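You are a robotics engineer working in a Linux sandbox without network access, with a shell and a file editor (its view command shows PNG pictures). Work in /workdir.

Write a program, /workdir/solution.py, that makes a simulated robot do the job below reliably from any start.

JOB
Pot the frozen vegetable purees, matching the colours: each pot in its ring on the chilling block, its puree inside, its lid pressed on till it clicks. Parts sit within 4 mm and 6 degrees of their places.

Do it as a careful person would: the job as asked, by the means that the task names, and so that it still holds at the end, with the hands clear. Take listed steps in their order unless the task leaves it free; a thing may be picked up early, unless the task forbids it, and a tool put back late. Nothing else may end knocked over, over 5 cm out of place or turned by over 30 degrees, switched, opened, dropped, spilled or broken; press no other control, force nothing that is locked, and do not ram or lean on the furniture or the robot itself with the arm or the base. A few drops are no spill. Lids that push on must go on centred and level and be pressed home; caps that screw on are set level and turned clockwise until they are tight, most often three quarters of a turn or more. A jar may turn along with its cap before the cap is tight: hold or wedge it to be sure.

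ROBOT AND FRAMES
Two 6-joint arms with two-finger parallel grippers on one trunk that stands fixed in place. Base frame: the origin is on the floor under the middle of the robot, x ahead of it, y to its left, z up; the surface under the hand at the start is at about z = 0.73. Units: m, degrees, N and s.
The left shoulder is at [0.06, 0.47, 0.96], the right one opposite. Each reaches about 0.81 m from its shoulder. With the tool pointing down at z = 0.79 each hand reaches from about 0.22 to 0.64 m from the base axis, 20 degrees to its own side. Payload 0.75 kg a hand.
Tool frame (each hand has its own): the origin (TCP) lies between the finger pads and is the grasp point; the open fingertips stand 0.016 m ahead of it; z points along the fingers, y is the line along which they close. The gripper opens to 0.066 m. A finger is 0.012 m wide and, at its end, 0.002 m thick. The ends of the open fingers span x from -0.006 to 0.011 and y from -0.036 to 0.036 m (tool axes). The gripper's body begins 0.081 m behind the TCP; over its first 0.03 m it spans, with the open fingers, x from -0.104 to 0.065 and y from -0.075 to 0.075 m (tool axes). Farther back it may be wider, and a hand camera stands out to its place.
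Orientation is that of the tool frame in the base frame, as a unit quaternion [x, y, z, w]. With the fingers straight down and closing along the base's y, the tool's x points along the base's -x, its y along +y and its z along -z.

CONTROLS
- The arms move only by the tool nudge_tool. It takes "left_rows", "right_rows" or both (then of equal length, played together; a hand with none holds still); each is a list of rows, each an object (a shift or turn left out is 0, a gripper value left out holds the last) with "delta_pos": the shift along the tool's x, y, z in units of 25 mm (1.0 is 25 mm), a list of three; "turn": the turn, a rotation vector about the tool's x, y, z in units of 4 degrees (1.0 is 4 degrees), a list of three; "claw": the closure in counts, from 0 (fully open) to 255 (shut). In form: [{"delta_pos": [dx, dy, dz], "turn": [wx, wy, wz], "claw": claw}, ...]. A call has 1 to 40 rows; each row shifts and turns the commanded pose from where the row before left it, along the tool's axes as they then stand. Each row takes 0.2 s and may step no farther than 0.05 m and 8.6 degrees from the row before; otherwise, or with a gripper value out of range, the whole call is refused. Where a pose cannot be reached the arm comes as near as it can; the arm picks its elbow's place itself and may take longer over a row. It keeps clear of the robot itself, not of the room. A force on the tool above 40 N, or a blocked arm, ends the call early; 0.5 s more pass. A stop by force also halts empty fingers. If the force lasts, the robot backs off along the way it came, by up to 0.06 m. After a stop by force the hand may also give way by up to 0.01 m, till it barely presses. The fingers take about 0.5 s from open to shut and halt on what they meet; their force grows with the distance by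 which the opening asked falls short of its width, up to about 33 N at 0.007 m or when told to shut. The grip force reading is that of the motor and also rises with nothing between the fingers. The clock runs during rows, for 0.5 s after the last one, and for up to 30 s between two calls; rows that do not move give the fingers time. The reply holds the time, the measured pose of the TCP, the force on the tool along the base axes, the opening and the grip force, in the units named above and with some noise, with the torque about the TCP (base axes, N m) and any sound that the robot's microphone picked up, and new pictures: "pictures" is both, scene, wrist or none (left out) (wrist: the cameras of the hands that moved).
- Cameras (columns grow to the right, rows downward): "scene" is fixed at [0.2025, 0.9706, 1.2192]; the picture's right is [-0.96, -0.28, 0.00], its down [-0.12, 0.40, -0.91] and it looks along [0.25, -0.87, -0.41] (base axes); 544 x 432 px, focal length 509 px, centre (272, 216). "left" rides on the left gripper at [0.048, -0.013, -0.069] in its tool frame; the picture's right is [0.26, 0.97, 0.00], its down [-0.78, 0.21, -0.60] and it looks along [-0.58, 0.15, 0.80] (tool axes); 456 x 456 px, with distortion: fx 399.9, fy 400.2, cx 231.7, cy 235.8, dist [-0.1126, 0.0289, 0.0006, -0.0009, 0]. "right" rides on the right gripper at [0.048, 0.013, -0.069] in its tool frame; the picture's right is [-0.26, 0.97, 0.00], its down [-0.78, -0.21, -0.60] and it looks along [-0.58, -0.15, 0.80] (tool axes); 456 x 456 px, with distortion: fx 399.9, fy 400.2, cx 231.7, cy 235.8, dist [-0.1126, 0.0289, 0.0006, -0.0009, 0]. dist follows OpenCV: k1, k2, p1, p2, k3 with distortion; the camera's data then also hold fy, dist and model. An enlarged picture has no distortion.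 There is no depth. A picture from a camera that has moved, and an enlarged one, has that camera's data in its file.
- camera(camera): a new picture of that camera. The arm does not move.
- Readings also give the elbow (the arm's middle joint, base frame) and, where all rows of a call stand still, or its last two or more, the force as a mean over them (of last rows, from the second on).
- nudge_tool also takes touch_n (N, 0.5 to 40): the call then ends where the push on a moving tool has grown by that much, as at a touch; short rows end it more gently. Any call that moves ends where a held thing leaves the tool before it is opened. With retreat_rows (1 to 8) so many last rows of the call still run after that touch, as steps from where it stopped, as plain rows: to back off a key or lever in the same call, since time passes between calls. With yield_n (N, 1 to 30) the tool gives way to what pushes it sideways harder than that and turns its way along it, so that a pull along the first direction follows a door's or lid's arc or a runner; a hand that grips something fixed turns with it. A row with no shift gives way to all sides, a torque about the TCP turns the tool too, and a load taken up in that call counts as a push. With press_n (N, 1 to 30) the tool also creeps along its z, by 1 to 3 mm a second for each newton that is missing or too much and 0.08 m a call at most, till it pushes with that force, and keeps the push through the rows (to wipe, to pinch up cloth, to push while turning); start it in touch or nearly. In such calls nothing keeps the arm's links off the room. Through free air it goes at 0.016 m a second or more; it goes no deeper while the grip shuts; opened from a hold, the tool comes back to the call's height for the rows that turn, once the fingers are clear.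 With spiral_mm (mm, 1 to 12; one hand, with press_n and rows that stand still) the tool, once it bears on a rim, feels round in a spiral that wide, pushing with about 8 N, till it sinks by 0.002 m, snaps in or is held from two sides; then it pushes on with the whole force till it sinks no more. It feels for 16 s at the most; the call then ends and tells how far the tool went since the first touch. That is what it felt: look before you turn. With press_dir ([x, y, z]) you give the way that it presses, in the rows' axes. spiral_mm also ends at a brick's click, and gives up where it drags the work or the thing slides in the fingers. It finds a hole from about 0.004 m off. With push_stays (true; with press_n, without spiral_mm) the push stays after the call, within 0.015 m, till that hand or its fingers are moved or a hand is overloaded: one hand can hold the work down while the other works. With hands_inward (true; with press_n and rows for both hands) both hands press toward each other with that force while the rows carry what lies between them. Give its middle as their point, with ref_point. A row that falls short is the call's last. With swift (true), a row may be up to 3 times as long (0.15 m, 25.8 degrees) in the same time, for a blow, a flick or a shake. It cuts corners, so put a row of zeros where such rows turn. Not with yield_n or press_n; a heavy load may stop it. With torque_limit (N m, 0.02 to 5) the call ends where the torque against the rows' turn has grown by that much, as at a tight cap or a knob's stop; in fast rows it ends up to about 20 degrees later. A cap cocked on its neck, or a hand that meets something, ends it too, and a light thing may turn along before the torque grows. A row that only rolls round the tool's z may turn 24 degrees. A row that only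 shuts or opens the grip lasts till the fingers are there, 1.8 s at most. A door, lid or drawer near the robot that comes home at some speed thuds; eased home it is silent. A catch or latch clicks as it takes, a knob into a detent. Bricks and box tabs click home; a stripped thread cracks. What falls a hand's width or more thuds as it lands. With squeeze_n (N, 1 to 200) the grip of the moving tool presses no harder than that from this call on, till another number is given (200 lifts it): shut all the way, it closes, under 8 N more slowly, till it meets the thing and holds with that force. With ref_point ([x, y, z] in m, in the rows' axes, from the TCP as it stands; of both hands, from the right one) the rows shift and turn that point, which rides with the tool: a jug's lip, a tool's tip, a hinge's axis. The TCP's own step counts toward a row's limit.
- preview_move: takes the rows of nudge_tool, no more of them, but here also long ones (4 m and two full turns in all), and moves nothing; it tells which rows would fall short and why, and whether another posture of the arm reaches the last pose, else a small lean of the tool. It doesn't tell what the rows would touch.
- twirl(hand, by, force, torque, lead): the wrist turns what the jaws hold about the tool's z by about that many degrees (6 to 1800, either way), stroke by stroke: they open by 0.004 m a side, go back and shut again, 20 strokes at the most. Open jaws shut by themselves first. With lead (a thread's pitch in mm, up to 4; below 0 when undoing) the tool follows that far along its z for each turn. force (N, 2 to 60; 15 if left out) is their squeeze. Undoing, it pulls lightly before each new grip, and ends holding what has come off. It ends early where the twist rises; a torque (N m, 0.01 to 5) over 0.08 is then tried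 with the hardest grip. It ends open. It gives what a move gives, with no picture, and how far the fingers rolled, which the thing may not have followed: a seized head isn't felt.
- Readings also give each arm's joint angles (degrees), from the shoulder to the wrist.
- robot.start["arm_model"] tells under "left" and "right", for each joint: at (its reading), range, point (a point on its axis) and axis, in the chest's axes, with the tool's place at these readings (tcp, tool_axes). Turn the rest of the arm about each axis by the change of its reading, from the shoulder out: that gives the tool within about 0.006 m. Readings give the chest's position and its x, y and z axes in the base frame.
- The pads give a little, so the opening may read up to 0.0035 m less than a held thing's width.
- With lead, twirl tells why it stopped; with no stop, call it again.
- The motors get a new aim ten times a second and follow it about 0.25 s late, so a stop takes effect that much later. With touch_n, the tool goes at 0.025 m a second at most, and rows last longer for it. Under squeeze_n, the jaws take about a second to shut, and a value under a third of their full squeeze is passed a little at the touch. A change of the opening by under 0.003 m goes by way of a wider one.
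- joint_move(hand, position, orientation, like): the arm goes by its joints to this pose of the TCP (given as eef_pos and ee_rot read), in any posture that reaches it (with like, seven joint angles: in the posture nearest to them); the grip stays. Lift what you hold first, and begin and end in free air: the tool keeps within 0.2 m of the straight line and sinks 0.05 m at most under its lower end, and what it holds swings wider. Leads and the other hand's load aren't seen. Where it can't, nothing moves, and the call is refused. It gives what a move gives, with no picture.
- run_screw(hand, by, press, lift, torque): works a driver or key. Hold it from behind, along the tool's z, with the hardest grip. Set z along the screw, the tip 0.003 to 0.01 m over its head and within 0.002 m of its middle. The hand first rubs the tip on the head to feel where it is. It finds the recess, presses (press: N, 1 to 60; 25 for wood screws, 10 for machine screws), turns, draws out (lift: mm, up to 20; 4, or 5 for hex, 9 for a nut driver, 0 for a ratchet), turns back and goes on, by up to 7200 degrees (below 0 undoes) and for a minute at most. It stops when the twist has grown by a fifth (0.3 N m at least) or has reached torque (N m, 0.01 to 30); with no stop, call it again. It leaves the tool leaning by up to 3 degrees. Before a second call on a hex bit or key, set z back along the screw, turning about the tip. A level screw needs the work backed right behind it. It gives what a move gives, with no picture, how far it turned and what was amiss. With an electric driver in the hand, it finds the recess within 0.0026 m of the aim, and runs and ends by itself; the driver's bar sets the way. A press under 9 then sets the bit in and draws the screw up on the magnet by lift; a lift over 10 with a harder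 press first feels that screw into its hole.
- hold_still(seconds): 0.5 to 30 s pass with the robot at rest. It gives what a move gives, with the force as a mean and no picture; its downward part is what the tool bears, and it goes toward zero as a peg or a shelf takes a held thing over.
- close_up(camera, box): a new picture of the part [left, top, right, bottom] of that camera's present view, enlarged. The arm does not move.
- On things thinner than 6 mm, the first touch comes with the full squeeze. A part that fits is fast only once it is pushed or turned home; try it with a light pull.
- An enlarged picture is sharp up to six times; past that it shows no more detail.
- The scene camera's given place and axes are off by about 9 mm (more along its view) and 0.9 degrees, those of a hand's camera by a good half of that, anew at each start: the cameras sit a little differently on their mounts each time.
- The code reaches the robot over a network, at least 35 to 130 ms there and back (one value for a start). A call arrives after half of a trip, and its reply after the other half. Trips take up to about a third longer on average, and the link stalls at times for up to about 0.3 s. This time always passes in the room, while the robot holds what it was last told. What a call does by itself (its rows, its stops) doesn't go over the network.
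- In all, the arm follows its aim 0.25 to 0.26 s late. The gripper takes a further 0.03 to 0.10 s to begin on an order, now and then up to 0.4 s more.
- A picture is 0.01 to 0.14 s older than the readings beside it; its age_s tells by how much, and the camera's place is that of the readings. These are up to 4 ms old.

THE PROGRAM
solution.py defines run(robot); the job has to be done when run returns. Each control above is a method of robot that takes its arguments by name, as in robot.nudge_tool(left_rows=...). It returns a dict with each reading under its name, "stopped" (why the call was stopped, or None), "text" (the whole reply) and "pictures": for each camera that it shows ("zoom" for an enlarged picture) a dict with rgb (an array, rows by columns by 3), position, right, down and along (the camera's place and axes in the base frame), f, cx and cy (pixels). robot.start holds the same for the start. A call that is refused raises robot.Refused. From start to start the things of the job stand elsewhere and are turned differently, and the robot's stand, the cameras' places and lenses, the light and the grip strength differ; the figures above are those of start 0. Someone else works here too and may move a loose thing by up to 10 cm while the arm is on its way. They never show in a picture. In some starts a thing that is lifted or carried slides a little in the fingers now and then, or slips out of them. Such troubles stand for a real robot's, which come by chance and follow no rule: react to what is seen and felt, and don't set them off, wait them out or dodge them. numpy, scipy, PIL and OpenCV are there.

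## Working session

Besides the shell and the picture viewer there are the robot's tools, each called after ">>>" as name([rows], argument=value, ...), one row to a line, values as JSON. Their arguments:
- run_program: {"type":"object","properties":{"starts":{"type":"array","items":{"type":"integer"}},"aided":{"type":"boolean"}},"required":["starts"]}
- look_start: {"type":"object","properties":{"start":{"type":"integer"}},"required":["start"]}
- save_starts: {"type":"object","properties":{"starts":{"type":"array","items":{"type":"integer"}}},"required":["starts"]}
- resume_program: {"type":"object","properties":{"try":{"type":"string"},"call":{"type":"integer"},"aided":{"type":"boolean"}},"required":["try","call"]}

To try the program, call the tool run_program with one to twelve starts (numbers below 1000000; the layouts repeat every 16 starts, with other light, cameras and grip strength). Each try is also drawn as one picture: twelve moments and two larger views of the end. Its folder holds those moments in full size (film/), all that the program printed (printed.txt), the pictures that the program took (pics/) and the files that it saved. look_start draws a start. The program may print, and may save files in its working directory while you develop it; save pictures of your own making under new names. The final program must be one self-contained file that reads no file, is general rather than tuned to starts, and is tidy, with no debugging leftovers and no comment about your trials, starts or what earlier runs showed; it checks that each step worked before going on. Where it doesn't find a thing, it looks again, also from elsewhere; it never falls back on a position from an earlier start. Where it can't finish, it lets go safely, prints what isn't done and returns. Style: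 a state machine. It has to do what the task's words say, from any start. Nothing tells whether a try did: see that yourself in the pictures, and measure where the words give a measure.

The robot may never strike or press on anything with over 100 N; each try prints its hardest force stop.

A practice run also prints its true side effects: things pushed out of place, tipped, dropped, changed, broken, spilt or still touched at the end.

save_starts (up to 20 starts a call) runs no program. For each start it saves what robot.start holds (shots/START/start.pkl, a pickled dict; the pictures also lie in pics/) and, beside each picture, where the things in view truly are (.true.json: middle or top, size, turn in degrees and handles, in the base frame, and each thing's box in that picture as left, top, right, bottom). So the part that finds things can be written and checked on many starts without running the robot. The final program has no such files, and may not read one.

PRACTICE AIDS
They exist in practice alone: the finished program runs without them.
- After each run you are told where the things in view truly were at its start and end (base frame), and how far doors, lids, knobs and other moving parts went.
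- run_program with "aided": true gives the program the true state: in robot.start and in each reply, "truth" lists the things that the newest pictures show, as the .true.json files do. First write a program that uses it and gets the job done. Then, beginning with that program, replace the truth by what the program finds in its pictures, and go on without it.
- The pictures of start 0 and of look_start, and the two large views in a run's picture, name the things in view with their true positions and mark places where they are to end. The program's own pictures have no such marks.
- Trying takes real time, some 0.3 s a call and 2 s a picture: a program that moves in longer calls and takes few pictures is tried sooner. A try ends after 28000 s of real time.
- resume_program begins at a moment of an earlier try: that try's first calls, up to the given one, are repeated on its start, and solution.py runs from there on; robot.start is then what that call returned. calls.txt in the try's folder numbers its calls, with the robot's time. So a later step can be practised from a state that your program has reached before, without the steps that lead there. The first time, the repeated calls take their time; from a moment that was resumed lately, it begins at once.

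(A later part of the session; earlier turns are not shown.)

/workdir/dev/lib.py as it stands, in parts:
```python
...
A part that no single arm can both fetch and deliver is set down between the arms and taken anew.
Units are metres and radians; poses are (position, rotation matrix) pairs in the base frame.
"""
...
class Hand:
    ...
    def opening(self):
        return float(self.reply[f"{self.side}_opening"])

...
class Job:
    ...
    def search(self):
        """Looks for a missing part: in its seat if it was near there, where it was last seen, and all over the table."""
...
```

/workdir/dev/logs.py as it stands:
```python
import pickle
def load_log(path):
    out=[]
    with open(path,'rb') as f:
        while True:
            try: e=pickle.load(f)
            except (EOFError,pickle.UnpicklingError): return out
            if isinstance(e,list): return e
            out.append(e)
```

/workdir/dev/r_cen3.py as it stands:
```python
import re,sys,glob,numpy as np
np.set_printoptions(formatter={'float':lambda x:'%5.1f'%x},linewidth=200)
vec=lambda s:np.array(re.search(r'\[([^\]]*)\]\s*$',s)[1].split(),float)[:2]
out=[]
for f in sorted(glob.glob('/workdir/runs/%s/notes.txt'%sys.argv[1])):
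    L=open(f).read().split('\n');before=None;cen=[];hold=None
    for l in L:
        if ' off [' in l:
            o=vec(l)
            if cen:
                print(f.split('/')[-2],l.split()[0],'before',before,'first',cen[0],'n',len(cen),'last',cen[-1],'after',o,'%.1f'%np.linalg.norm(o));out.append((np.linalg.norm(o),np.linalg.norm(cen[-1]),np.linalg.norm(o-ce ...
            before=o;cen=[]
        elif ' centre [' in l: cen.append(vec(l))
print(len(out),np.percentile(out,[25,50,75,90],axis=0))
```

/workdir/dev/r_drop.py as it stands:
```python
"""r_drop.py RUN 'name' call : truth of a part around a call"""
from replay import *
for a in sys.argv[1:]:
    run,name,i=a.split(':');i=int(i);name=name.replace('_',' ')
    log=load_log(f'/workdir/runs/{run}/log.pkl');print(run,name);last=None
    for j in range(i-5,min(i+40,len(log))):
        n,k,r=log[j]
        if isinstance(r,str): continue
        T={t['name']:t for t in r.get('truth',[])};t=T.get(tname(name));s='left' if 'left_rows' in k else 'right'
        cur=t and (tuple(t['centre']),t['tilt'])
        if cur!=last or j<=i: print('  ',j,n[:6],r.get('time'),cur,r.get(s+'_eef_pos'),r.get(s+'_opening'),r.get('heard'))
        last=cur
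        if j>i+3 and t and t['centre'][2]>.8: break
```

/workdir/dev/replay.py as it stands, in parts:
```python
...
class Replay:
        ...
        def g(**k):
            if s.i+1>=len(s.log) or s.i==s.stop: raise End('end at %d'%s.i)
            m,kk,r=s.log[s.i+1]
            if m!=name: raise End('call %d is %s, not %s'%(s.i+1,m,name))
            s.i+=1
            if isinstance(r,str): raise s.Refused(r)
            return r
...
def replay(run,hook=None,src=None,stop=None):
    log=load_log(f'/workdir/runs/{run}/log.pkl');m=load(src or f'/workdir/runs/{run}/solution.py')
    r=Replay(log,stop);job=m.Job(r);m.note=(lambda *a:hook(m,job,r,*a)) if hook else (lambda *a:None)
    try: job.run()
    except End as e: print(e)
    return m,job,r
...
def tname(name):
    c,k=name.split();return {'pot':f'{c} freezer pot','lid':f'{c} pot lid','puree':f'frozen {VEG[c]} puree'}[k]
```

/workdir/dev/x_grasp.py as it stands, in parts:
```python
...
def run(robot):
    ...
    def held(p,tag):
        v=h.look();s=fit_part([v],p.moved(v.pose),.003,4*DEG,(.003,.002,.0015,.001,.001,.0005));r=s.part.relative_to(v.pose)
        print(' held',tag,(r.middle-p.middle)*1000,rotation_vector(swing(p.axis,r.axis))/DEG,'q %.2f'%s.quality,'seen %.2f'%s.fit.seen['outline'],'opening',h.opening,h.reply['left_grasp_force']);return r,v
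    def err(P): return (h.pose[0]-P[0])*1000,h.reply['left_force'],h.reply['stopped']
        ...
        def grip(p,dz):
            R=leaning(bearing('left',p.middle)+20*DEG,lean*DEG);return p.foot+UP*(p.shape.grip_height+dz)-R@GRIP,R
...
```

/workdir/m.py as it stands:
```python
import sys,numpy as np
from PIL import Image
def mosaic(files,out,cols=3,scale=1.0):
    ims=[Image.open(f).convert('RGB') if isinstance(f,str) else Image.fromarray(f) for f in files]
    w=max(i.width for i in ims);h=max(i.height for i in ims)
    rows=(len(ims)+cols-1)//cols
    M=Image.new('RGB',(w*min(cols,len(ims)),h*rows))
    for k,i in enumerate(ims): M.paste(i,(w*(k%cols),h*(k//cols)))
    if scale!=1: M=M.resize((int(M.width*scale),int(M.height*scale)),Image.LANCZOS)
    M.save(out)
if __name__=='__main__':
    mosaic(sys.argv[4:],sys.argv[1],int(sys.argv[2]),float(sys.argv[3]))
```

```bash
cd /workdir; for r in runs/025_*; do echo "== $r"; grep '!!!' $r/notes.txt | cut -c1-170; done; cd dev; python3 r_end.py $(ls ../runs | grep ^025_) | tail -40; python3 r_cen3.py '025_*' | tail -5
```

```text
== runs/025_start76
[307] !!! white puree, grasp: stopped in row 8 (right hand): the held thing left the tool; the commanded pose is now the measured one
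[873] !!! All six pots are filled and their lids have clicked.
== runs/025_start77
[105] !!! orange pot, grasp: it does not show under the hand
[311] !!! white puree, grasp: the part has left the fingers
[368] !!! white puree, search: it is nowhere to be seen
[426] !!! white puree, search: it is nowhere to be seen
[763] !!! Not done: white puree, white lid
== runs/025_start78
[701] !!! All six pots are filled and their lids have clicked.
== runs/025_start79
[91] !!! orange pot, grasp: it does not show under the hand
[643] !!! All six pots are filled and their lids have clicked.
== runs/025_start80
[125] !!! orange pot, grasp: the fingers did not close on it
[155] !!! purple pot, approach: it is not where it was
[725] !!! All six pots are filled and their lids have clicked.
== runs/025_start81
[312] !!! white puree, grasp: stopped in row 7 (right hand): the held thing left the tool; the commanded pose is now the measured one
[485] !!! green lid, centre: the part does not show between the fingers
[558] !!! orange lid, hook: stopped in row 2 (left hand): the held thing left the tool; the commanded pose is now the measured one
[620] !!! orange lid, search: it is nowhere to be seen
[682] !!! orange lid, search: it is nowhere to be seen
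[875] !!! Not done: orange lid
== runs/025_start82
[56] !!! red pot, carry: stopped in row 12 (left hand): the held thing left the tool; the commanded pose is now the measured one
[115] !!! red pot, search: it is nowhere to be seen
[173] !!! red pot, search: it is nowhere to be seen
[789] !!! Not done: red pot, red puree, red lid
== runs/025_start83
[69] !!! red pot, insert: it does not go down all the way
[739] !!! All six pots are filled and their lids have clicked.
== runs/025_start84
[894] !!! All six pots are filled and their lids have clicked.
== runs/025_start85
[791] !!! All six pots are filled and their lids have clicked.
== runs/025_start86
[637] !!! All six pots are filled and their lids have clicked.
== runs/025_start87
[698] !!! All six pots are filled and their lids have clicked.
025_start76 block [0.546, 0.018, 0.74] [0.546, 0.018, 0.74] -94.0 -94.0 86.2
   pot [ 0.3  1.0  0.3  0.3  1.0  0.3] puree [ 2.4  2.9  1.9  3.2  2.9  2.1]
025_start77 block [0.46, -0.024, 0.74] [0.46, -0.024, 0.74] 11.0 11.0 10.8
   pot [ 0.2  0.3  1.0  0.9  1.2  0.8] puree [ 2.4  1.1  3.9  2.8 129.9  2.7]
025_start78 block [0.535, 0.005, 0.74] [0.535, 0.005, 0.74] -92.0 -92.0 87.9
   pot [ 1.1  0.5  1.0  0.2  0.5  0.7] puree [ 1.7  1.2  3.0  1.3  2.7  1.8]
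025_start79 block [0.393, -0.019, 0.74] [0.393, -0.019, 0.74] 176.0 176.0 -4.0
   pot [ 0.3  0.1  0.3  0.3  1.0  1.6] puree [ 2.6  1.0  2.4  1.5  2.3  2.1]
025_start80 block [0.53, 0.0, 0.74] [0.53, 0.0, 0.74] -90.0 -90.0 90.3
   pot [ 0.3  0.1  0.3  1.1  0.9  0.3] puree [ 2.3  2.1  1.1  1.3  2.3  1.3]
025_start81 block [0.53, 0.0, 0.74] [0.53, 0.0, 0.74] -90.0 -90.0 -89.7
   pot [ 0.3  0.9  0.3  0.3  0.1  1.3] puree [ 2.2  1.9  1.1  1.3  1.1  1.7]
025_start82 block [0.554, 0.015, 0.74] [0.555, 0.015, 0.74] -88.0 -88.0 -88.0
   pot [341.4  0.5  0.7  1.1  0.5  0.8] puree [307.0  2.7  1.1  1.9  2.5  1.1]
025_start83 block [0.524, 0.006, 0.74] [0.525, 0.006, 0.74] -81.0 -81.0 -81.7
   pot [ 0.8  1.5  0.7  0.9  0.8  0.6] puree [ 2.6  1.5  2.3  0.7  0.7  3.4]
025_start84 block [0.546, -0.009, 0.74] [0.547, -0.009, 0.74] -96.0 -96.0 83.6
   pot [ 1.3  1.1  0.7  0.8  0.6  1.0] puree [ 0.8  1.6  2.5  0.7  1.1  1.5]
025_start85 block [0.553, 0.009, 0.74] [0.553, 0.009, 0.74] -97.0 -97.0 82.1
   pot [ 1.4  0.3  1.3  0.6  0.8  0.8] puree [ 1.2  2.6  0.9  2.9  1.4  1.9]
025_start86 block [0.48, -0.002, 0.74] [0.48, -0.002, 0.74] 0.0 0.0 0.2
   pot [ 1.3  1.0  1.1  1.1  0.1  0.9] puree [ 3.7  2.9  1.7  3.2  2.3  3.4]
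025_start87 block [0.507, 0.008, 0.74] [0.507, 0.008, 0.74] -94.0 -94.0 86.0
   pot [ 1.3  0.1  1.2  0.8  1.0  1.6] puree [ 2.4  2.3  2.5  0.9  2.8  2.4]
[ 5.5  8.0] [341.4 307.0] 4 72
025_start87 [689] before [  0.5   1.8] first [ -0.1  -0.4] n 7 last [  0.3   0.1] after [  1.3   0.6] 1.4
97 [[  0.4   0.3   0.4   0.6]
 [  0.7   0.4   0.7   1.0]
 [  1.1   0.4   1.0   1.5]
 [  1.4   0.5   1.2   1.8]]
```

```bash
cd /workdir && grep -H -E "left the (tool|fingers)" runs/*/notes.txt | sed 's|runs/||; s|/notes.txt||; s|stopped in||; s|the held thing.*||' ; cd dev; python3 r_drop.py 025_start77:white_puree:311 025_start82:red_pot:56 025_start81:orange_lid:558 025_start76:white_puree:307 | cut -c1-150; cat pics.py
```

```text
014_start0:[527] !!! purple puree, grasp: the part has left the fingers
014_start0:[780] !!! orange lid, set_down:  row 3 (left hand): 
016_start0:[322] !!! purple puree, grasp: the part has left the fingers
016_start12:[380] !!! purple puree, grasp:  row 8 (left hand): 
016_start12:[447] !!! yellow puree, grasp: the part has left the fingers
016_start12:[459] !!! yellow puree, grasp:  row 8 (left hand): 
016_start3:[154] !!! white pot, aim:  row 6 (left hand): 
020_start45:[299] !!! white puree, carry:  row 8 (right hand): 
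023_start55:[335] !!! yellow puree, grasp:  row 7 (left hand): 
024_start73:[287] !!! orange puree, grasp:  row 7 (right hand): 
025_start76:[307] !!! white puree, grasp:  row 8 (right hand): 
025_start77:[311] !!! white puree, grasp: the part has left the fingers
025_start81:[312] !!! white puree, grasp:  row 7 (right hand): 
025_start81:[558] !!! orange lid, hook:  row 2 (left hand): 
025_start82:[56] !!! red pot, carry:  row 12 (left hand): 
025_start77 white puree
   306 camera None ((0.536, -0.21, 0.754), 0) None None None
   307 nudge_ 579.2 ((0.536, -0.21, 0.754), 0) [0.533, -0.2184, 0.7933] 0.0659 None
   308 nudge_ 580.2 ((0.536, -0.21, 0.754), 0) [0.5325, -0.2181, 0.791] 0.0659 None
   309 nudge_ 581.8 ((0.536, -0.21, 0.754), 0) [0.5327, -0.2154, 0.7689] 0.0659 None
   310 nudge_ 584.0 ((0.535, -0.209, 0.755), 0) [0.5334, -0.2144, 0.769] 0.0372 None
   311 nudge_ 586.2 ((0.492, -0.193, 0.758), 88) [0.5318, -0.2161, 0.8409] 0.0 None
025_start82 red pot
   51 nudge_ 121.5 ((0.514, 0.274, 0.761), 0) [0.5206, 0.2759, 0.8069] 0.0659 None
   52 nudge_ 123.1 ((0.514, 0.274, 0.761), 0) [0.5212, 0.2755, 0.7834] 0.0659 None
   53 nudge_ 124.3 ((0.514, 0.274, 0.761), 0) [0.5205, 0.2758, 0.783] 0.0492 None
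   54 nudge_ 126.3 ((0.512, 0.275, 0.824), 1) [0.5187, 0.276, 0.8462] 0.0492 None
   55 camera None ((0.512, 0.274, 0.824), 1) None None None
   56 nudge_ 129.8 ((0.353, 0.171, 0.756), 89) [0.3353, 0.1133, 0.8512] 0.0 None
025_start81 orange lid
   553 nudge_ 1006.5 ((0.573, 0.085, 0.803), 8) [0.5674, 0.0904, 0.8135] 0.0555 None
   554 camera None ((0.573, 0.085, 0.803), 8) None None None
   555 nudge_ 1007.5 ((0.572, 0.086, 0.802), 7) [0.566, 0.0912, 0.813] 0.0555 None
   556 nudge_ 1008.5 ((0.571, 0.086, 0.798), 7) [0.5651, 0.0915, 0.8083] 0.0555 None
   557 nudge_ 1009.4 ((0.57, 0.087, 0.792), 7) [0.565, 0.0929, 0.8046] 0.0555 None
   558 nudge_ 1010.2 ((0.569, 0.088, 0.783), 21) [0.5657, 0.093, 0.8026] 0.0 None
025_start76 white puree
   302 camera None ((0.594, -0.393, 0.754), 0) None None None
   303 nudge_ 540.1 ((0.594, -0.393, 0.754), 0) [0.5919, -0.3994, 0.7955] 0.066 None
   304 nudge_ 541.1 ((0.594, -0.393, 0.754), 0) [0.5888, -0.3982, 0.7914] 0.066 None
   305 nudge_ 542.7 ((0.594, -0.393, 0.754), 0) [0.589, -0.3998, 0.7686] 0.066 None
   306 nudge_ 544.3 ((0.595, -0.393, 0.755), 0) [0.5905, -0.4004, 0.7686] 0.0372 None
   307 nudge_ 546.9 ((0.591, -0.389, 0.754), 0) [0.5908, -0.3999, 0.8412] 0.0 None
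   319 nudge_ 563.9 ((0.591, -0.388, 0.754), 0) [0.5909, -0.3975, 0.7668] 0.0367 None
   320 nudge_ 566.1 ((0.592, -0.39, 0.827), 0) [0.5915, -0.3985, 0.8396] 0.0367 None
"""pics.py RUN i j k ... -> v/a.png"""
from replay import *
from m import mosaic
import cv2
ims=[];log=None
for a in sys.argv[1:]:
    if '_' in a: log=load_log(f'/workdir/runs/{a}/log.pkl');run=a;continue
    i=int(a)
    while log[i][0]!='camera': i-=1
    im=np.ascontiguousarray(list(log[i][2]['pictures'].values())[0]['rgb']).copy()
    for c,w in(((0,0,0),3),((255,255,255),1)): cv2.putText(im,'%s %d'%(run,i),(4,16),0,.5,c,w)
    ims.append(im)
mosaic(ims,'/workdir/v/a.png',4,1)
```

```bash
cd /workdir/dev && cat > r_hold.py <<'EOF'
import re,glob,numpy as np
np.set_printoptions(precision=1,suppress=True,linewidth=200)
vec=lambda s:np.array(re.search(r'\[([^\]]*)\]',s[s.index(']')+1:])[1].split(),float)
H={'pot':[],'puree':[],'lid':[]}
for f in sorted(glob.glob('/workdir/runs/02[0-9]_*/notes.txt')):
    cur=None
    for l in open(f):
        q=re.search(r'\] plan (\w+) (\w+) .* (left|right) [\d.]+ lean ([\d.]+)',l)
        if q: cur=dict(run=f.split('/')[-2],i=l.split()[0],name=q[1]+' '+q[2],kind=q[2],side=q[3],lean=float(q[4]),holds=[],down=None);H[q[2]].append(cur)
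        elif cur is None: continue
        elif '  down' in l and cur['down'] is None: cur['down']=vec(l)
        elif '  hold' in l and 'end' not in cur: cur['holds'].append(vec(l))
        elif '!!!' in l and 'left the' in l: cur['slip']=l.split('!!!')[1][:40];cur['end']=1
        elif 'lined' in l: cur['end']=1
for k,L in H.items():
    ok=[c for c in L if len(c['holds'])>=3]
    print(k,len(L),len(ok))
    for j in range(3):
        A=np.array([c['holds'][j] for c in ok]);print('  hold',j,A.mean(0),A.std(0),np.percentile(np.linalg.norm(A,axis=1),[50,90,99,100]))
    for c in L:
        if 'slip' in c or any(np.linalg.norm(h)>(5 if j==0 else 2.5) for j,h in enumerate(c['holds'])): print('   ',c['run'],c['i'],c['name'],c['side'],c['lean'],c['down'],c['holds'],c.get('slip',''))
EOF
python3 r_hold.py | sed 's/array//g' | cut -c1-220; python3 pics.py 025_start77 306 313 315 025_start82 55 59 61 025_start81 560 562
```

```text
pot 326 313
  hold 0 [ 0.1 -0.  -0.1] [0.5 0.2 0.6] [0.5 0.9 3.  6.4]
  hold 1 [-0.1  0.   0.1] [0.4 0.1 0.7] [ 0.1  0.4  4.6 10. ]
  hold 2 [-0. -0.  0.] [0.1 0.  0.1] [0.  0.1 0.6 1.4]
    020_start40 [92] orange pot left 26.0 [ 0.4 -1.3  0.5] [([-0.9, -2.4,  1.7]), ([-1.9,  0.4,  4.6]), ([0., 0., 0.])] 
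    023_start50 [158] purple pot left 38.0 [1.9 0.2 0.7] [([ 1.1, -0.6,  2.9]), ([-3.4,  1.1,  3.8]), ([-0.,  0.,  0.])] 
    023_start55 [143] white pot left 26.0 [1.2 0.1 1.9] [([ 0.4, -0.2, -0.3]), ([-3.4,  0.2,  9.4]), ([ 0., -0., -0.])] 
    024_start68 [71] red pot right 26.0 [-1.2 -1.2 -0.5] [([-1.6,  0. ,  4.7]), ([-2. , -0. ,  4.9]), ([-0.,  0., -0.])] 
    025_start82 [47] red pot left 26.0 [-0.1 -0.2  0.5] [([ 0.4, -0. , -0.4])]  red pot, carry: stopped in row 12 (left
    025_start82 [225] purple pot left 38.0 [ 1.5  0.4 -0.2] [([-2.9,  0.7,  5.7]), ([-0.2,  0.1,  0.1]), ([-0., -0.,  0.])] 
puree 337 327
  hold 0 [ 0.6 -0.  -1. ] [1.2 0.5 2.1] [1.9 4.6 6.1 6.8]
  hold 1 [ 0.2 -0.2 -0.5] [0.8 0.5 1.4] [0.7 3.3 5.  7.2]
  hold 2 [ 0. -0.  0.] [0.5 0.4 0.8] [0.2 1.5 3.4 3.9]
    020_start36 [221] red puree left 26.0 [-0.2  0.6  0.9] [([ 3.1, -0.1, -4.7]), ([ 0.1,  0. , -0.3]), ([-0.4,  0.3,  1.4])] 
    020_start36 [264] green puree right 34.0 [1.7 2.5 0.7] [([ 3.1,  0.1, -5.9]), ([ 0.1, -0. , -0.5]), ([-0.1, -0. ,  0.1])] 
    020_start36 [384] yellow puree left 26.0 [ 2.1 -0.1  2.2] [([ 1.6,  1.4, -2.3]), ([ 2.1, -1.8, -2.8]), ([ 1.1, -0.9, -1.5])] 
    020_start37 [338] white puree right 30.0 [-0.8 -0.   0.7] [([ 2.1, -1.2, -1.3]), ([ 1.8,  0.1, -3.5]), ([ 0., -0., -0.])] 
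    020_start38 [213] red puree left 30.0 [ 0.3 -0.5  1.4] [([-1.5,  1. ,  3.6]), ([ 1.5, -1.2, -3.6]), ([ 0.1,  0. , -0.2])] 
    020_start39 [325] white puree right 26.0 [ 0.9 -1.2  2.3] [([-0.5, -0.4,  2.5]), ([-1.9, -0.5,  1.8]), ([ 0., -0., -0.])] 
    020_start41 [330] purple puree right 26.0 [-0.2  0.9  2. ] [([-0. ,  0.1, -0.5]), ([ 3.1, -0.1, -6.5]), ([ 0.1, -0.2,  0. ])] 
    020_start41 [390] yellow puree left 26.0 [0.5 1.7 1.7] [([-0.6,  0.1, -0.5]), ([ 3.3, -0.4, -3. ]), ([ 2.4, -0.4, -2.3])] 
    020_start42 [205] red puree left 26.0 [-1.2  1.   0.2] [([-2.3,  0.5,  3.7]), ([ 1.8, -0.4, -2.1]), ([ 0. , -0.1, -0. ])] 
    020_start42 [329] white puree left 26.0 [0.8 0.3 1.8] [([-0.1,  0.5, -0.6]), ([ 1.9, -0.5, -2.2]), ([-0., -0., -0.])] 
    020_start43 [225] green puree right 26.0 [ 2.3 -0.6  2. ] [([ 3.3,  0.1, -5.9]), ([ 0.1,  0. , -0.1]), ([ 1.4,  1.2, -1.6])] 
    020_start43 [326] yellow puree left 30.0 [0.2 1.  0.6] [([-0.4,  0. ,  0. ]), ([-1.3,  1.4,  2.7]), ([-0.2,  0. ,  0.2])] 
    020_start44 [216] green puree right 40.0 [2.2 0.3 0.4] [([ 2.6,  0.3, -4.9]), ([-0.2, -0.3, -0.5]), ([ 0. ,  0.1, -0.1])] 
    020_start44 [336] yellow puree left 26.0 [ 1.5 -0.2  1.2] [([ 1.6,  0.8, -0.3]), ([ 1.3, -1. , -2.9]), ([ 0.1, -0. , -0.3])] 
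    020_start45 [290] white puree right 26.0 [1.1 0.5 2.4] [([ 1. , -0.3, -3. ])]  white puree, carry: stopped in row 8 (r
    020_start45 [339] yellow puree left 26.0 [0.4 0.6 2. ] [([-1. , -0.4,  1.4]), ([ 1.4,  0.2, -1.7]), ([ 2.5, -1.8, -1.4])] 
    020_start46 [287] purple puree right 26.0 [0.9 1.4 2.1] [([ 0.1,  0.1, -1.4]), ([-2.3, -1. ,  2.7]), ([-0.1,  0. ,  0. ])] 
    020_start46 [313] white puree right 30.0 [0.4 0.7 1.8] [([-0. , -1.1,  0.6]), ([ 2. ,  1.1, -3.5]), ([-0.2,  0.3,  0.3])] 
    020_start47 [224] green puree right 26.0 [ 0.5 -0.7 -0.2] [([ 2.8,  0.1, -5.1]), ([-0. , -0.2,  0.4]), ([ 0. ,  0.1, -0.1])] 
    023_start49 [212] red puree right 26.0 [0.6 1.2 1.8] [([ 3.3, -0.1, -4.5]), ([ 0.2,  0.1, -0.5]), ([-0.1, -0.2,  0.5])] 
    023_start49 [436] yellow puree left 26.0 [ 1.5 -0.   2.5] [([-1.7,  1.1,  3.9]), ([ 1.8, -1.4, -2.5]), ([ 0.1, -0. , -0.2])] 
    023_start50 [347] white puree left 26.0 [1.5 0.5 0.8] [([ 0.6,  0.9, -1.7]), ([ 0. ,  0. , -0.2]), ([ 1.9, -1.3, -2.5])] 
    023_start51 [198] red puree left 26.0 [-0.2  0.1  2.1] [([ 1. ,  0.7, -1.2]), ([ 1.8, -0.8, -2.8]), ([-0.5,  0.3,  1.4])] 
    023_start51 [340] yellow puree left 26.0 [1.4 0.4 1.1] [([ 0.4,  1. , -2.2]), ([ 1. , -1.2, -2.1]), ([ 0.1,  0.1, -0.1])] 
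    023_start52 [230] red puree right 26.0 [1.  1.7 2.5] [([ 2.6,  0. , -4.9]), ([ 0.2,  0.1, -0.3]), ([0., 0., 0.])] 
    023_start53 [206] red puree left 26.0 [1.1 1.9 1.5] [([ 3.1, -0. , -5.5]), ([-0. , -0. ,  0.1]), ([-0.4,  0.2,  1.3])] 
    023_start54 [227] red puree left 30.0 [-0.4 -0.1  2.4] [([-1.4,  1.1,  2. ]), ([ 1.6, -1.4, -2.9]), ([ 0.1, -0.1, -0.2])] 
    023_start55 [305] white puree right 26.0 [ 1.9 -0.3  2. ] [([-0.5, -0.3,  2.4]), ([-1.9, -0.4,  1.8]), ([ 0., -0., -0.])] 
    023_start55 [328] yellow puree left 26.0 [-1.3  0.2  2.2] []  yellow puree, grasp: stopped in row 7 (
    023_start60 [301] white puree right 30.0 [0.6 0.5 0.3] [([0.3, 0.2, 1.3]), ([-1.1, -1.3,  3.1]), ([ 0.2,  0.8, -2.3])] 
    023_start61 [240] orange puree right 22.0 [ 0.3 -0.2  1.7] [([0.2, 0.1, 0.3]), ([-2.2, -0.8,  2.6]), ([ 2.4,  0.9, -2.8])] 
    023_start62 [205] red puree right 26.0 [-0.6  1.8  2.2] [([ 1.3,  0.1, -5. ]), ([-1.1, -1.5,  1.8]), ([-0., -0.,  0.])] 
    023_start62 [315] white puree right 30.0 [ 2.9 -1.   1.6] [([-2.4, -1.3,  4.8]), ([ 1.3,  1.6, -2.9]), ([ 0.1, -1. ,  1.1])] 
    023_start63 [260] purple puree left 26.0 [ 0.7 -0.1  1. ] [([ 1.7, -0.3, -5.2]), ([ 0.3,  0.2, -0.1]), ([-1.3,  1.3,  2.1])] 
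    024_start64 [263] red puree right 26.0 [0.4 1.1 1.5] [([ 2.9, -0.2, -4.1]), ([ 0.4,  0.2, -1. ]), ([-0. ,  0. ,  0.1])] 
    024_start64 [362] white puree right 26.0 [-0.8 -0.6  0.7] [([-0.7, -0.2,  2. ]), ([-2.1, -0.6,  2.3]), ([-0., -0., -0.])] 
    024_start65 [240] green puree right 38.0 [ 0.1 -0.7  0.6] [([ 1.9, -0.8, -1.9]), ([ 0.6,  0.5, -3.6]), ([-0. ,  0.1, -0.2])] 
    024_start65 [322] white puree right 26.0 [-0.2 -0.3  0.8] [([-1. , -0.4,  2.6]), ([-1.8, -0.3,  1.9]), ([ 0., -0., -0.])] 
    024_start65 [349] yellow puree left 26.0 [-1.   1.4 -0.7] [([-1.8,  1.5,  4.4]), ([ 1.2, -1.9, -3. ]), ([-0. , -0. , -0.1])] 
    024_start66 [225] red puree left 26.0 [2.2 0.5 1.8] [([-2.4,  0.7,  3.6]), ([ 1.8, -0.8, -2.5]), ([-0.3,  0.1,  1. ])] 
    024_start66 [343] white puree left 26.0 [ 0.5 -0.8  0.1] [([ 0.5,  0.6, -1.4]), ([ 1.5, -1. , -1.8]), ([-0. , -0.1, -0.1])] 
    024_start67 [243] green puree right 38.0 [ 1.9  0.5 -0.1] [([ 0.6, -0.1, -1.1]), ([ 2.5, -0. , -3.5]), ([ 0.6,  0.4, -0.7])] 
    024_start67 [343] yellow puree left 26.0 [ 0.9 -0.9  2.5] [([ 2.1,  1.2, -1.8]), ([ 2.3, -0. , -4.6]), ([ 1.5, -1.2, -1.4])] 
    024_start68 [227] red puree left 26.0 [1.3 1.  2. ] [([ 2.4, -0.1, -5.6]), ([-0., -0.,  0.]), ([-0.3,  0.3,  1.3])] 
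    024_start68 [248] red puree right 26.0 [-1.5 -0.   1.7] [([ 1.8,  0.1, -5.1]), ([ 0.1,  0.1, -0.2]), ([ 0.,  0., -0.])] 
    024_start68 [359] white puree right 26.0 [ 0.9 -0.6  1.1] [([-1.2, -0.5,  2.1]), ([-1.8, -0.8,  1.9]), ([ 0., -0., -0.])] 
    024_start69 [258] green puree right 40.0 [ 0.3  0.2 -0.7] [([ 0.7, -0.3, -0.6]), ([ 0.4,  0. , -2.7]), ([ 0. ,  0. , -0.1])] 
    024_start69 [308] purple puree right 26.0 [ 1.  -0.2  1.5] [([ 0.1, -0. , -0.7]), ([-1.2, -1.2,  2.4]), ([ 1.2,  1. , -1.5])] 
    024_start70 [207] red puree left 30.0 [-3.1  0.8  0.1] [([-1.8,  1. ,  1.5]), ([ 1.8, -1.1, -3.2]), ([ 0. , -0.1, -0. ])] 
    024_start70 [305] white puree right 26.0 [-1.2 -1.8  2.2] [([ 1.3, -0.3, -2.7]), ([-1.8, -0.4,  1.7]), ([ 0., -0., -0.])] 
    024_start71 [319] white puree right 26.0 [1.7 2.4 2.5] [([-0.2, -0.3,  2.6]), ([-2.8, -0.7,  2.5]), ([0., 0., 0.])] 
    024_start71 [344] yellow puree left 26.0 [0.8 1.  1.7] [([ 0.6,  0.8, -0.5]), ([ 1.2, -1.1, -2.1]), ([ 0.4,  0.2, -0.8])] 
    024_start72 [230] green puree right 26.0 [ 1.5 -0.2  1.8] [([-0.7,  0.1,  0.4]), ([-1.9, -1.7,  2.2]), ([ 2. ,  1.3, -2.1])] 
    024_start72 [299] white puree right 26.0 [-0.2 -0.7  1.4] [([-1.4, -0.4,  2.6]), ([-1.9, -1.3,  1.6]), ([ 0. , -0. , -0.1])] 
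    024_start73 [213] red puree left 26.0 [ 2.1 -0.2  1. ] [([ 3.9, -0.2, -3.7]), ([ 0.3,  0.2, -0.3]), ([-0.1,  0.2,  0.3])] 
    024_start73 [279] orange puree right 26.0 [2.2 0.5 2.3] []  orange puree, grasp: stopped in row 7 (
    024_start74 [309] green puree right 44.0 [-0.3  1.9 -0.4] [([ 0.8, -0.4,  1.7]), ([ 0.7,  0.2, -3.1]), ([ 0.1, -0. , -0.3])] 
    024_start74 [398] white puree left 26.0 [-1.3  0.2  1.1] [([-0.4,  1.7, -0.4]), ([ 1.4, -2.2, -3.1]), ([-0.2,  0.3,  0.3])] 
    024_start74 [418] yellow puree left 26.0 [ 0.8 -1.   2.2] [([ 1.4,  1.5, -3.4]), ([ 1.5, -1.9, -2.2]), ([ 0.1, -0. , -0.2])] 
    024_start75 [188] red puree left 26.0 [0.3 0.8 2.1] [([ 0.8,  1.4, -2.9]), ([ 2. , -1.3, -2. ]), ([ 0., -0., -0.])] 
    024_start75 [284] white puree right 26.0 [ 0.2 -1.3  1.5] [([-0.4, -0.5,  2.1]), ([-0.6, -0.5,  0.2]), ([ 1.1,  1.1, -2.4])] 
    024_start75 [307] yellow puree left 30.0 [ 0.6 -0.3  1. ] [([ 0.2, -0.2,  0.4]), ([ 0.1,  0. , -0.1]), ([-1.6,  1.5,  2.4])] 
    025_start76 [276] purple puree left 34.0 [-1.  -0.4  0.4] [([ 1. , -0.1, -1. ]), ([-1.1,  0.9,  3. ]), ([-0.1,  0.1,  0.1])] 
    025_start76 [300] white puree right 30.0 [-0.1  0.3  0.7] []  white puree, grasp: stopped in row 8 (r
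    025_start77 [207] red puree left 26.0 [-2.8  0.9 -2.4] [([-2.1, -0.2, -0.6]), ([ 1.8, -0.1, -4.7]), ([ 0.2, -0.1, -0.5])] 
    025_start77 [253] orange puree right 22.0 [ 1.8 -0.3  1. ] [([-0.3, -0.7, -1.4]), ([ 2.1,  0.9, -4.1]), ([ 0.1,  0. , -0.1])] 
    025_start77 [304] white puree right 26.0 [0.3 1.  1.8] []  white puree, grasp: the part has left t
    025_start77 [430] yellow puree left 26.0 [ 1.  -0.   0.3] [([-3.4,  1.4,  4.6]), ([ 2.3, -1.7, -3.5]), ([ 0.2, -0. , -0.3])] 
    025_start78 [313] white puree right 30.0 [-0.7  0.8  1. ] [([-0.9, -0.8,  3.4]), ([ 1.1,  0.9, -3. ]), ([-0.4, -0.3,  2. ])] 
    025_start79 [256] purple puree left 26.0 [2.6 0.1 2.4] [([ 3.6, -0.2, -4.9]), ([0.2, 0.3, 0.1]), ([ 0.1, -0.1, -0.1])] 
    025_start80 [329] purple puree right 26.0 [2.4 0.3 1.5] [([ 0.4,  0. , -0.4]), ([ 0.1,  0.2, -0.2]), ([-1.5, -1.3,  3.1])] 
    025_start80 [351] white puree right 26.0 [ 0.6 -0.9  1.2] [([ 0.3, -0.1,  0.8]), ([-2.2, -0.9,  4.3]), ([-0., -0., -0.])] 
    025_start81 [233] green puree right 38.0 [ 0.8 -1.3  1.6] [([ 1.4, -0.9, -2. ]), ([ 0.7,  0.7, -3.4]), ([ 0. ,  0.1, -0.2])] 
    025_start81 [304] white puree right 26.0 [1.3 0.5 1.3] []  white puree, grasp: stopped in row 7 (r
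    025_start81 [318] white puree right 26.0 [ 1.3 -0.4  2.1] [([ 1.3, -0.4, -2.6]), ([-0.8, -0.6,  2.3]), ([ 0., -0., -0.])] 
    025_start81 [346] yellow puree left 26.0 [ 0.  -0.3 -0.4] [([-1.3,  1.2,  3.5]), ([ 1.4, -1.6, -2.7]), ([ 0. , -0. , -0.1])] 
    025_start82 [378] white puree left 26.0 [ 0.6 -3.2  2.3] [([ 1.4,  1.4, -2. ]), ([ 1.9, -1.8, -2.7]), ([-0., -0.,  0.])] 
    025_start83 [291] purple puree right 26.0 [ 1.6 -0.   2.4] [([ 1. ,  0.1, -2.5]), ([-0.2,  0.1,  0.3]), ([-1.2, -1.6,  1.9])] 
    025_start83 [317] white puree left 26.0 [ 0.6  1.4 -0.1] [([ 1.1,  0.8, -0.7]), ([ 1.8, -1.1, -2.3]), ([-1.9,  1.1,  2.4])] 
    025_start85 [244] red puree right 30.0 [ 0.3 -0.9  2.2] [([ 2.5,  0.1, -5. ]), ([-0.3, -0.2,  1.3]), ([-1.2, -1.1,  1.6])] 
    025_start85 [267] green puree right 40.0 [0.6 0.2 1.3] [([ 2.4, -1.1, -2.5]), ([ 1.,  1., -4.]), ([ 0. ,  0.1, -0.2])] 
    025_start86 [204] red puree left 30.0 [-1.5 -0.5 -0.1] [([-1.3,  1. ,  3.4]), ([ 1.3, -1. , -2.1]), ([ 0.6, -0.4, -0.6])] 
    025_start86 [274] purple puree left 42.0 [2.3 0.6 1.5] [([ 1.6,  0.2, -1.4]), ([ 1.6, -0.1, -2.4]), ([ 0. , -0. , -0.1])] 
    025_start86 [300] white puree right 26.0 [ 0.2 -1.5  1.5] [([-0.9, -0.4,  2.7]), ([-1.4, -1.5,  1.9]), ([-0. , -0.1,  0.2])] 
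    025_start86 [324] yellow puree left 26.0 [1.  0.1 2.2] [([ 1. ,  1.1, -2.1]), ([ 1.1, -1.3, -2.2]), ([ 0. ,  0. , -0.1])] 
    025_start87 [198] green puree right 34.0 [ 1.5 -1.3  1.9] [([ 1.8,  0.2, -3.1]), ([-0.8, -1.1,  2.3]), ([ 1.3,  1.2, -3.5])] 
    025_start87 [285] white puree right 26.0 [ 3.4 -0.1  2.3] [([-0.9, -0.5,  2.6]), ([-0.1, -0.1, -0.2]), ([-2.2, -0.7,  2.5])] 
    025_start87 [310] yellow puree left 26.0 [-0.3  0.4  1.5] [([ 0.7,  1.1, -1. ]), ([ 2.3, -0.1, -5.8]), ([ 1.7, -1.3, -2.7])] 
lid 346 344
  hold 0 [ 0.1 -0.  -0.2] [0.7 0.2 1.3] [1.  2.5 3.7 5. ]
  hold 1 [-0.1 -0.1  0.1] [0.5 0.3 0.9] [0.3 1.6 3.4 8.9]
  hold 2 [-0.  -0.   0.1] [0.3 0.2 0.5] [0.1 0.7 2.4 3.4]
    020_start36 [727] white lid right 30.0 [ 3.5 -0.3  1.2] [([-0.8, -0.5,  2. ]), ([ 0.4,  0.6, -1.7]), ([-0.,  0.,  0.]), ([-0.7,  0.1, -0.3]), ([ 0. , -0.1, -0.1]), ([0.2, 0.4, 0.2]), ([ 0. ,  0. , -0.1]), ([ 0., -0.,
    020_start37 [474] green lid right 34.0 [ 1.6 -1.2  1.7] [([0. , 0.2, 0.1]), ([-0.4, -0.2,  0.2]), ([ 0.2, -0.1, -0.3]), ([-0.1,  0.1, -0.3]), ([-0.4, -0.3,  1.7]), ([-0.2, -0.2,  0.1]), ([-0.4,  0.1,  0.4]), ([-0.1, 
    020_start37 [627] purple lid right 18.0 [ 0.7 -0.8  1. ] [([-0. ,  0.1, -0.7]), ([-0.1, -0. ,  0.1]), ([ 0.,  0., -0.]), ([ 0. ,  0. , -0.2]), ([ 0., -0., -0.]), ([ 0. ,  0.1, -0. ]), ([-0. , -0.1, -0. ]), ([-2.7, -0
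    020_start37 [690] white lid right 22.0 [-0.2  0.   0. ] [([-0.6,  0. ,  1. ]), ([-1.8, -0.6,  1.9]), ([-0.1,  0. ,  0.1]), ([-0.2, -0. ,  0.2]), ([ 1.8,  0.3, -1.3]), ([ 0.4,  0.4, -1.4]), ([ 0.1,  0.1, -0.2]), ([-0.
    020_start38 [704] white lid right 14.0 [ 0.5 -0.   1.8] [([-0.1,  0. ,  0.7]), ([0. , 0. , 0.1]), ([-0.1,  0.1,  0. ]), ([ 0.1,  0.1, -0.2]), ([-0.1, -0. ,  0.1]), ([-0. , -0. ,  0.1]), ([ 0. ,  0.1, -0.2]), ([-0.1, 
    020_start40 [356] red lid left 26.0 [-0.9  0.3  1.7] [([-0.3, -0.1,  0.2]), ([ 0. , -0. ,  0.2]), ([-0.1,  0.1,  0.5]), ([ 0.4, -0.1, -0.5]), ([ 0. , -0. , -0.1]), ([-0. ,  0. ,  0.1]), ([ 1.9,  0.1, -2.3]), ([-0.,  
    020_start40 [769] yellow lid right 22.0 [ 0.9 -0.1  2.3] [([ 0.5,  0.1, -1.2]), ([ 0.1, -0. , -0.3]), ([-0. ,  0. ,  0.1]), ([-0., -0.,  0.]), ([ 0.1, -0. , -0.2]), ([-0. ,  0. ,  0.1]), ([-0. , -0. ,  0.1]), ([ 0. ,
    020_start41 [803] yellow lid right 40.0 [ 0.9 -0.7  2.1] [([-1.4, -0.6,  1.4]), ([ 0.5,  0.7, -0.9]), ([-0.,  0.,  0.]), ([-0. ,  0.1, -0.5]), ([-0. , -0. ,  0.1]), ([-0.,  0., -0.]), ([-4.1,  0.2,  2.7]), ([-0.1, -0
    020_start42 [526] orange lid left 18.0 [-0.3 -0.4  2.3] [([-0.4, -0.1,  0. ]), ([ 0. , -0. , -0.3]), ([-0., -0.,  0.]), ([0.1, 0. , 0.1]), ([-0.,  0., -0.]), ([ 0., -0.,  0.]), ([-0., -0., -0.]), ([-0. ,  0. ,  0.1])
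    020_start42 [646] white lid right 18.0 [-2.1  0.6 -0.9] [([-0.7,  0.2,  0.6]), ([-0.5, -0.7,  1. ]), ([-0.9, -0. ,  0.9]), ([-0.1,  0. ,  0.4]), ([ 1.5,  0.7, -2.3]), ([-0. ,  0. ,  0.1]), ([-0.6, -0.7,  0.9]), ([-0.
    020_start43 [558] purple lid right 18.0 [ 0.5 -0.3 -0.4] [([ 0.5,  0.1, -1. ]), ([-0.1, -0. ,  0.2]), ([-0. , -0. ,  0.1]), ([ 0., -0., -0.]), ([ 0.,  0., -0.]), ([-0. , -0. ,  0.1]), ([-0.2,  0. , -0.1]), ([ 0. ,  0
    020_start43 [629] white lid right 38.0 [1.1 0.1 1.7] [([-1. ,  0.1,  0.3]), ([-0.6, -0.5,  2. ]), ([-0.2, -0.1,  0.2]), ([-0.1, -0. ,  0.1]), ([-0.1,  0.1,  0.3]), ([-0. , -0. , -0.1]), ([ 0.3,  0.2, -0.9]), ([ 0., -
    020_start43 [718] yellow lid right 34.0 [ 0.2 -0.6  0.3] [([-0.8,  0. ,  0.4]), ([-0.2, -0.3,  1.5]), ([-0.1, -0.1,  0.2]), ([ 0.7,  0. , -2.7]), ([-0., -0.,  0.]), ([-0.1, -0. ,  0.1]), ([-0.3, -0.1,  0.2]), ([0.1, 
    020_start44 [571] orange lid left 22.0 [0.7 0.2 0.4] [([ 0.2, -0. , -0.8]), ([ 0.6, -0. , -0.1]), ([-0., -0.,  0.]), ([-0. ,  0. ,  0.1]), ([ 0., -0., -0.]), ([-1.1,  0.3,  0.6]), ([ 0.2, -0.4, -0.5]), ([-0.1,  0. , 
    020_start45 [453] green lid right 26.0 [ 1.1 -0.   1.9] [([ 1. ,  0. , -2.5]), ([-0.1,  0. , -0. ]), ([ 0.1,  0.1, -0.2]), ([-0.1, -0.2,  0.4]), ([ 0.2,  0.1, -0.3]), ([ 0.1,  0.1, -0.1]), ([ 0. ,  0. , -0.1]), ([-0.
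    020_start45 [608] purple lid right 18.0 [0.9 0.3 0.4] [([0.1, 0. , 0. ]), ([-0.2, -0. ,  0.1]), ([ 0.1,  0.1, -0.1]), ([-0. , -0. ,  0.2]), ([-0.1, -0.2,  0.1]), ([ 0. ,  0. , -0.1]), ([ 0.1,  0.1, -0.1]), ([ 0.1,  0
    020_start46 [650] white lid right 18.0 [-1.  0.  2.] [([-0.7,  0. ,  0.8]), ([ 0.1,  0.1, -0.4]), ([-2. , -0.7,  2.6]), ([-0.1,  0. , -0.5]), ([ 1.3,  0.2, -1. ]), ([ 0.1,  0.3, -0.3]), ([ 0.2, -0.2,  0.6]), ([-1.7, 
    023_start50 [648] yellow lid right 38.0 [-1.5  0.2 -0.5] [([-0.4,  0.1, -0.3]), ([-5.5, -0.8,  7. ]), ([ 0.8,  0.8, -2. ])] 
    023_start63 [487] white lid right 18.0 [1.1 1.  0.5] [([-0.3,  0.1,  0.5]), ([ 0. ,  0. , -0.2]), ([-2.1, -0.4,  2.3])] 
    024_start67 [531] purple lid right 22.0 [-0.6 -1.1 -0.1] [([ 0. ,  0.2, -0. ]), ([-3.4, -0. ,  5.3]), ([-0.1, -0. ,  0.1])] 
    025_start77 [606] purple lid right 18.0 [3.4 0.2 1.5] [([ 0.6,  0. , -1.8]), ([-0.2, -0.1,  0.3]), ([-1.9, -0.5,  1.6])] 
    025_start79 [487] purple lid right 14.0 [ 1.5 -0.9  1.9] [([ 0.3,  0.3, -5. ]), ([ 0. , -0.1,  0.1]), ([ 0. ,  0.1, -0.1])] 
    025_start81 [542] orange lid left 22.0 [ 2.3 -1.7  1.9] [([ 0.2, -0.4, -0.5]), ([-2.5,  0.2,  4. ]), ([ 0.,  0., -0.])]  orange lid, hook: stopped in row 2 (lef
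    025_start82 [567] purple lid right 26.0 [2.8 0.3 1.5] [([ 1.8, -0. , -2.4]), ([-0.7,  0.1,  3.9]), ([-0.1, -0. ,  0.2])] 
    025_start86 [454] orange lid right 30.0 [ 0.1 -1.8  1. ] [([-0.4,  0.2,  0.2]), ([-0.6, -1. ,  2.3]), ([-0. , -0. ,  0.1])] 
```

View /workdir/v/a.png

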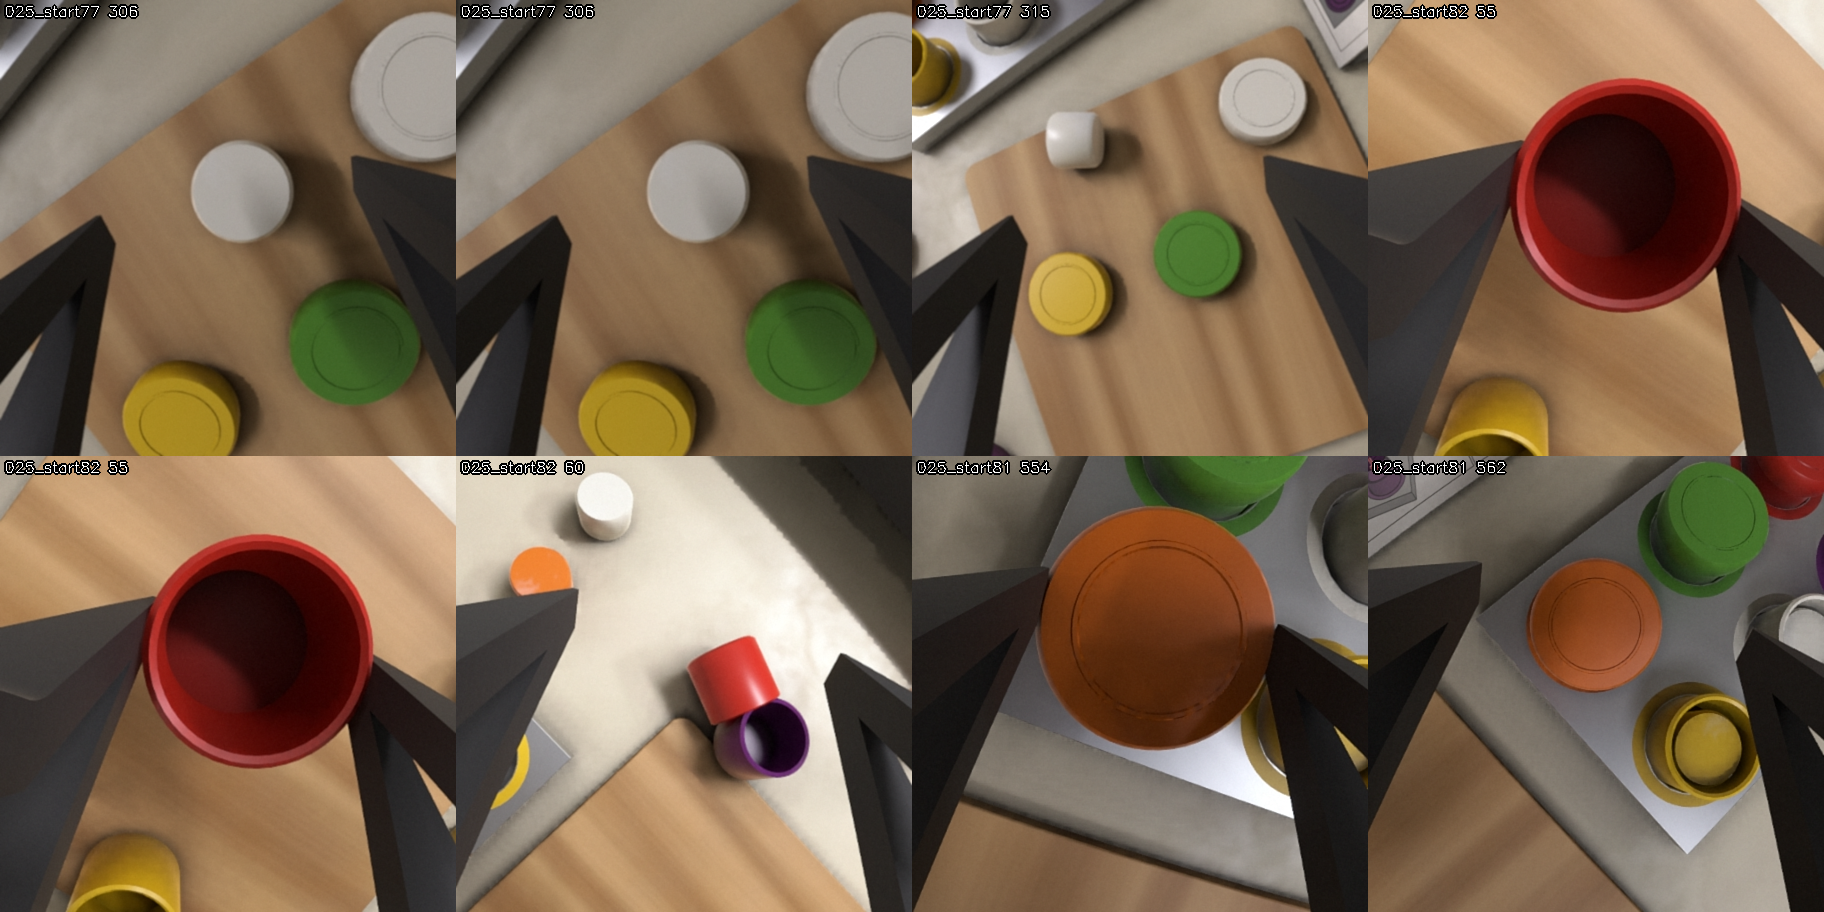

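```bash
cd /workdir/dev && cat > r_grip.py <<'EOF'
"""height of the fingertips' corner on each puree, by the believed pose and the true place"""
from replay import *
import re,glob
vec=lambda s:np.array(re.search(r'\[([^\]]*)\]',s[s.index(']')+1:])[1].split(),float)
rows=[]
for f in sorted(glob.glob('/workdir/runs/02[3-5]_*/notes.txt')):
    run=f.split('/')[-2];log=None;cur=None
    for l in open(f):
        q=re.search(r'\[(\d+)\] plan (\w+) (\w+) .* (left|right) [\d.]+ lean ([\d.]+)',l)
        if q:
            cur=dict(run=run,name=q[2]+' '+q[3],side=q[4],lean=float(q[5]),mid=vec(l),tilt=float(re.search(r'tilt ([\d.]+)',l)[1])) if q[3]=='puree' else None
        elif cur is None: continue
        elif '  hover' in l: cur['hover']=vec(l)
        elif '  down' in l and 'down' not in cur:
            cur['down']=vec(l);i=int(l[1:l.index(']')]);log=log or load_log(f'/workdir/runs/{run}/log.pkl')
            t={t['name']:t for t in log[i][2].get('truth',[])}.get(tname(cur['name']))
            if t:
                cur['err']=cur['mid']*1000+cur['hover']-np.array(t['centre'])*1000;cur['i']=i
                r=log[i+1][2];cur['open']=r[cur['side']+'_opening'];cur['force']=r[cur['side']+'_grasp_force'];rows.append(cur)
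        elif '  hold' in l and 'hold' not in cur: cur['hold']=vec(l)
        elif '!!!' in l and 'left the' in l: cur['slip']=1
pickle.dump(rows,open('/workdir/views/grip.pkl','wb'))
h=np.array([16+c['err'][2]+c['down'][2] for c in rows]);print(len(h),np.percentile(h,[1,10,50,75,90,99]))
for k in ('open','force'): print(k,np.percentile([c[k]*(1000 if k=='open' else 1) for c in rows],[0,1,10,50,90,100]))
for c,hh in zip(rows,h):
    if 'slip' in c or hh>23.5: print(c['run'],c['i'],c['name'],c['side'],c['lean'],'tilt',c['tilt'],'err',c['err'],'down',c['down'],'h %.1f'%hh,c['open'],c['force'],c.get('hold'),'SLIP'*('slip' in c))
EOF
python3 r_grip.py | cut -c1-200 | head -40
```

```text
249 [11.3  13.9  17.1  19.   20.44 21.56]
open [ 0.  36.7 36.9 37.2 37.5 37.8]
force [19.4  19.65 20.9  32.3  33.2  33.7 ]
023_start55 333 yellow puree left 26.0 tilt 0.0 err [ 1.  -1.6  3. ] down [-1.3  0.2  2.2] h 21.2 0.0371 31.2 None SLIP
024_start73 285 orange puree right 26.0 tilt 0.0 err [3.6 0.8 2.7] down [2.2 0.5 2.3] h 21.0 0.0377 22.9 None SLIP
025_start76 305 white puree right 30.0 tilt 0.0 err [ 1.3  0.6 -1.7] down [-0.13  0.3   0.72] h 15.0 0.0372 32.7 None SLIP
025_start77 309 white puree right 26.0 tilt 0.0 err [ 2.3 -2.3 -2.4] down [0.3 1.  1.8] h 15.4 0.0372 19.5 None SLIP
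025_start81 310 white puree right 26.0 tilt 0.0 err [ 4.1  0.8 -1.8] down [1.3 0.5 1.3] h 15.5 0.037 32.4 None SLIP
```

```bash
cd /workdir/dev && cat > z_fall.py <<'EOF'
from replay import *
from m import mosaic
import cv2
ims=[]
for run,name,a,b,n in (('025_start77','white puree',311,430,6),('025_start82','red pot',56,175,6),('020_start45','white puree',299,330,3)):
    log=load_log(f'/workdir/runs/{run}/log.pkl');got=[]
    for i in range(a,b):
        if log[i][0]!='camera': continue
        t={t['name']:t for t in log[i][2].get('truth',[])}.get(tname(name))
        pic=list(log[i][2]['pictures'].values())[0]
        if not t: continue
        d=np.array(t['centre'])-pic['position'];z=d@pic['along'];u=d@pic['right']/z*400+230;v=d@pic['down']/z*400+235
        if 40<u<416 and 40<v<416: got.append((z,i,u,v,t,pic))
    for z,i,u,v,t,pic in sorted(got,key=lambda g:g[0])[:n]:
        h=int(.06/z*400);im=cv2.getRectSubPix(np.ascontiguousarray(pic['rgb']),(2*h,2*h),(float(u),float(v)));im=cv2.resize(im,(300,300),interpolation=cv2.INTER_CUBIC)
        cv2.putText(im,'%d t%s y%s'%(i,t['tilt'],t['yaw']),(4,16),0,.5,(0,0,255),1);ims.append(im)
mosaic(ims,'/workdir/v/a.png',5,1)
EOF
python3 z_fall.py
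```

```text
(no output)
```

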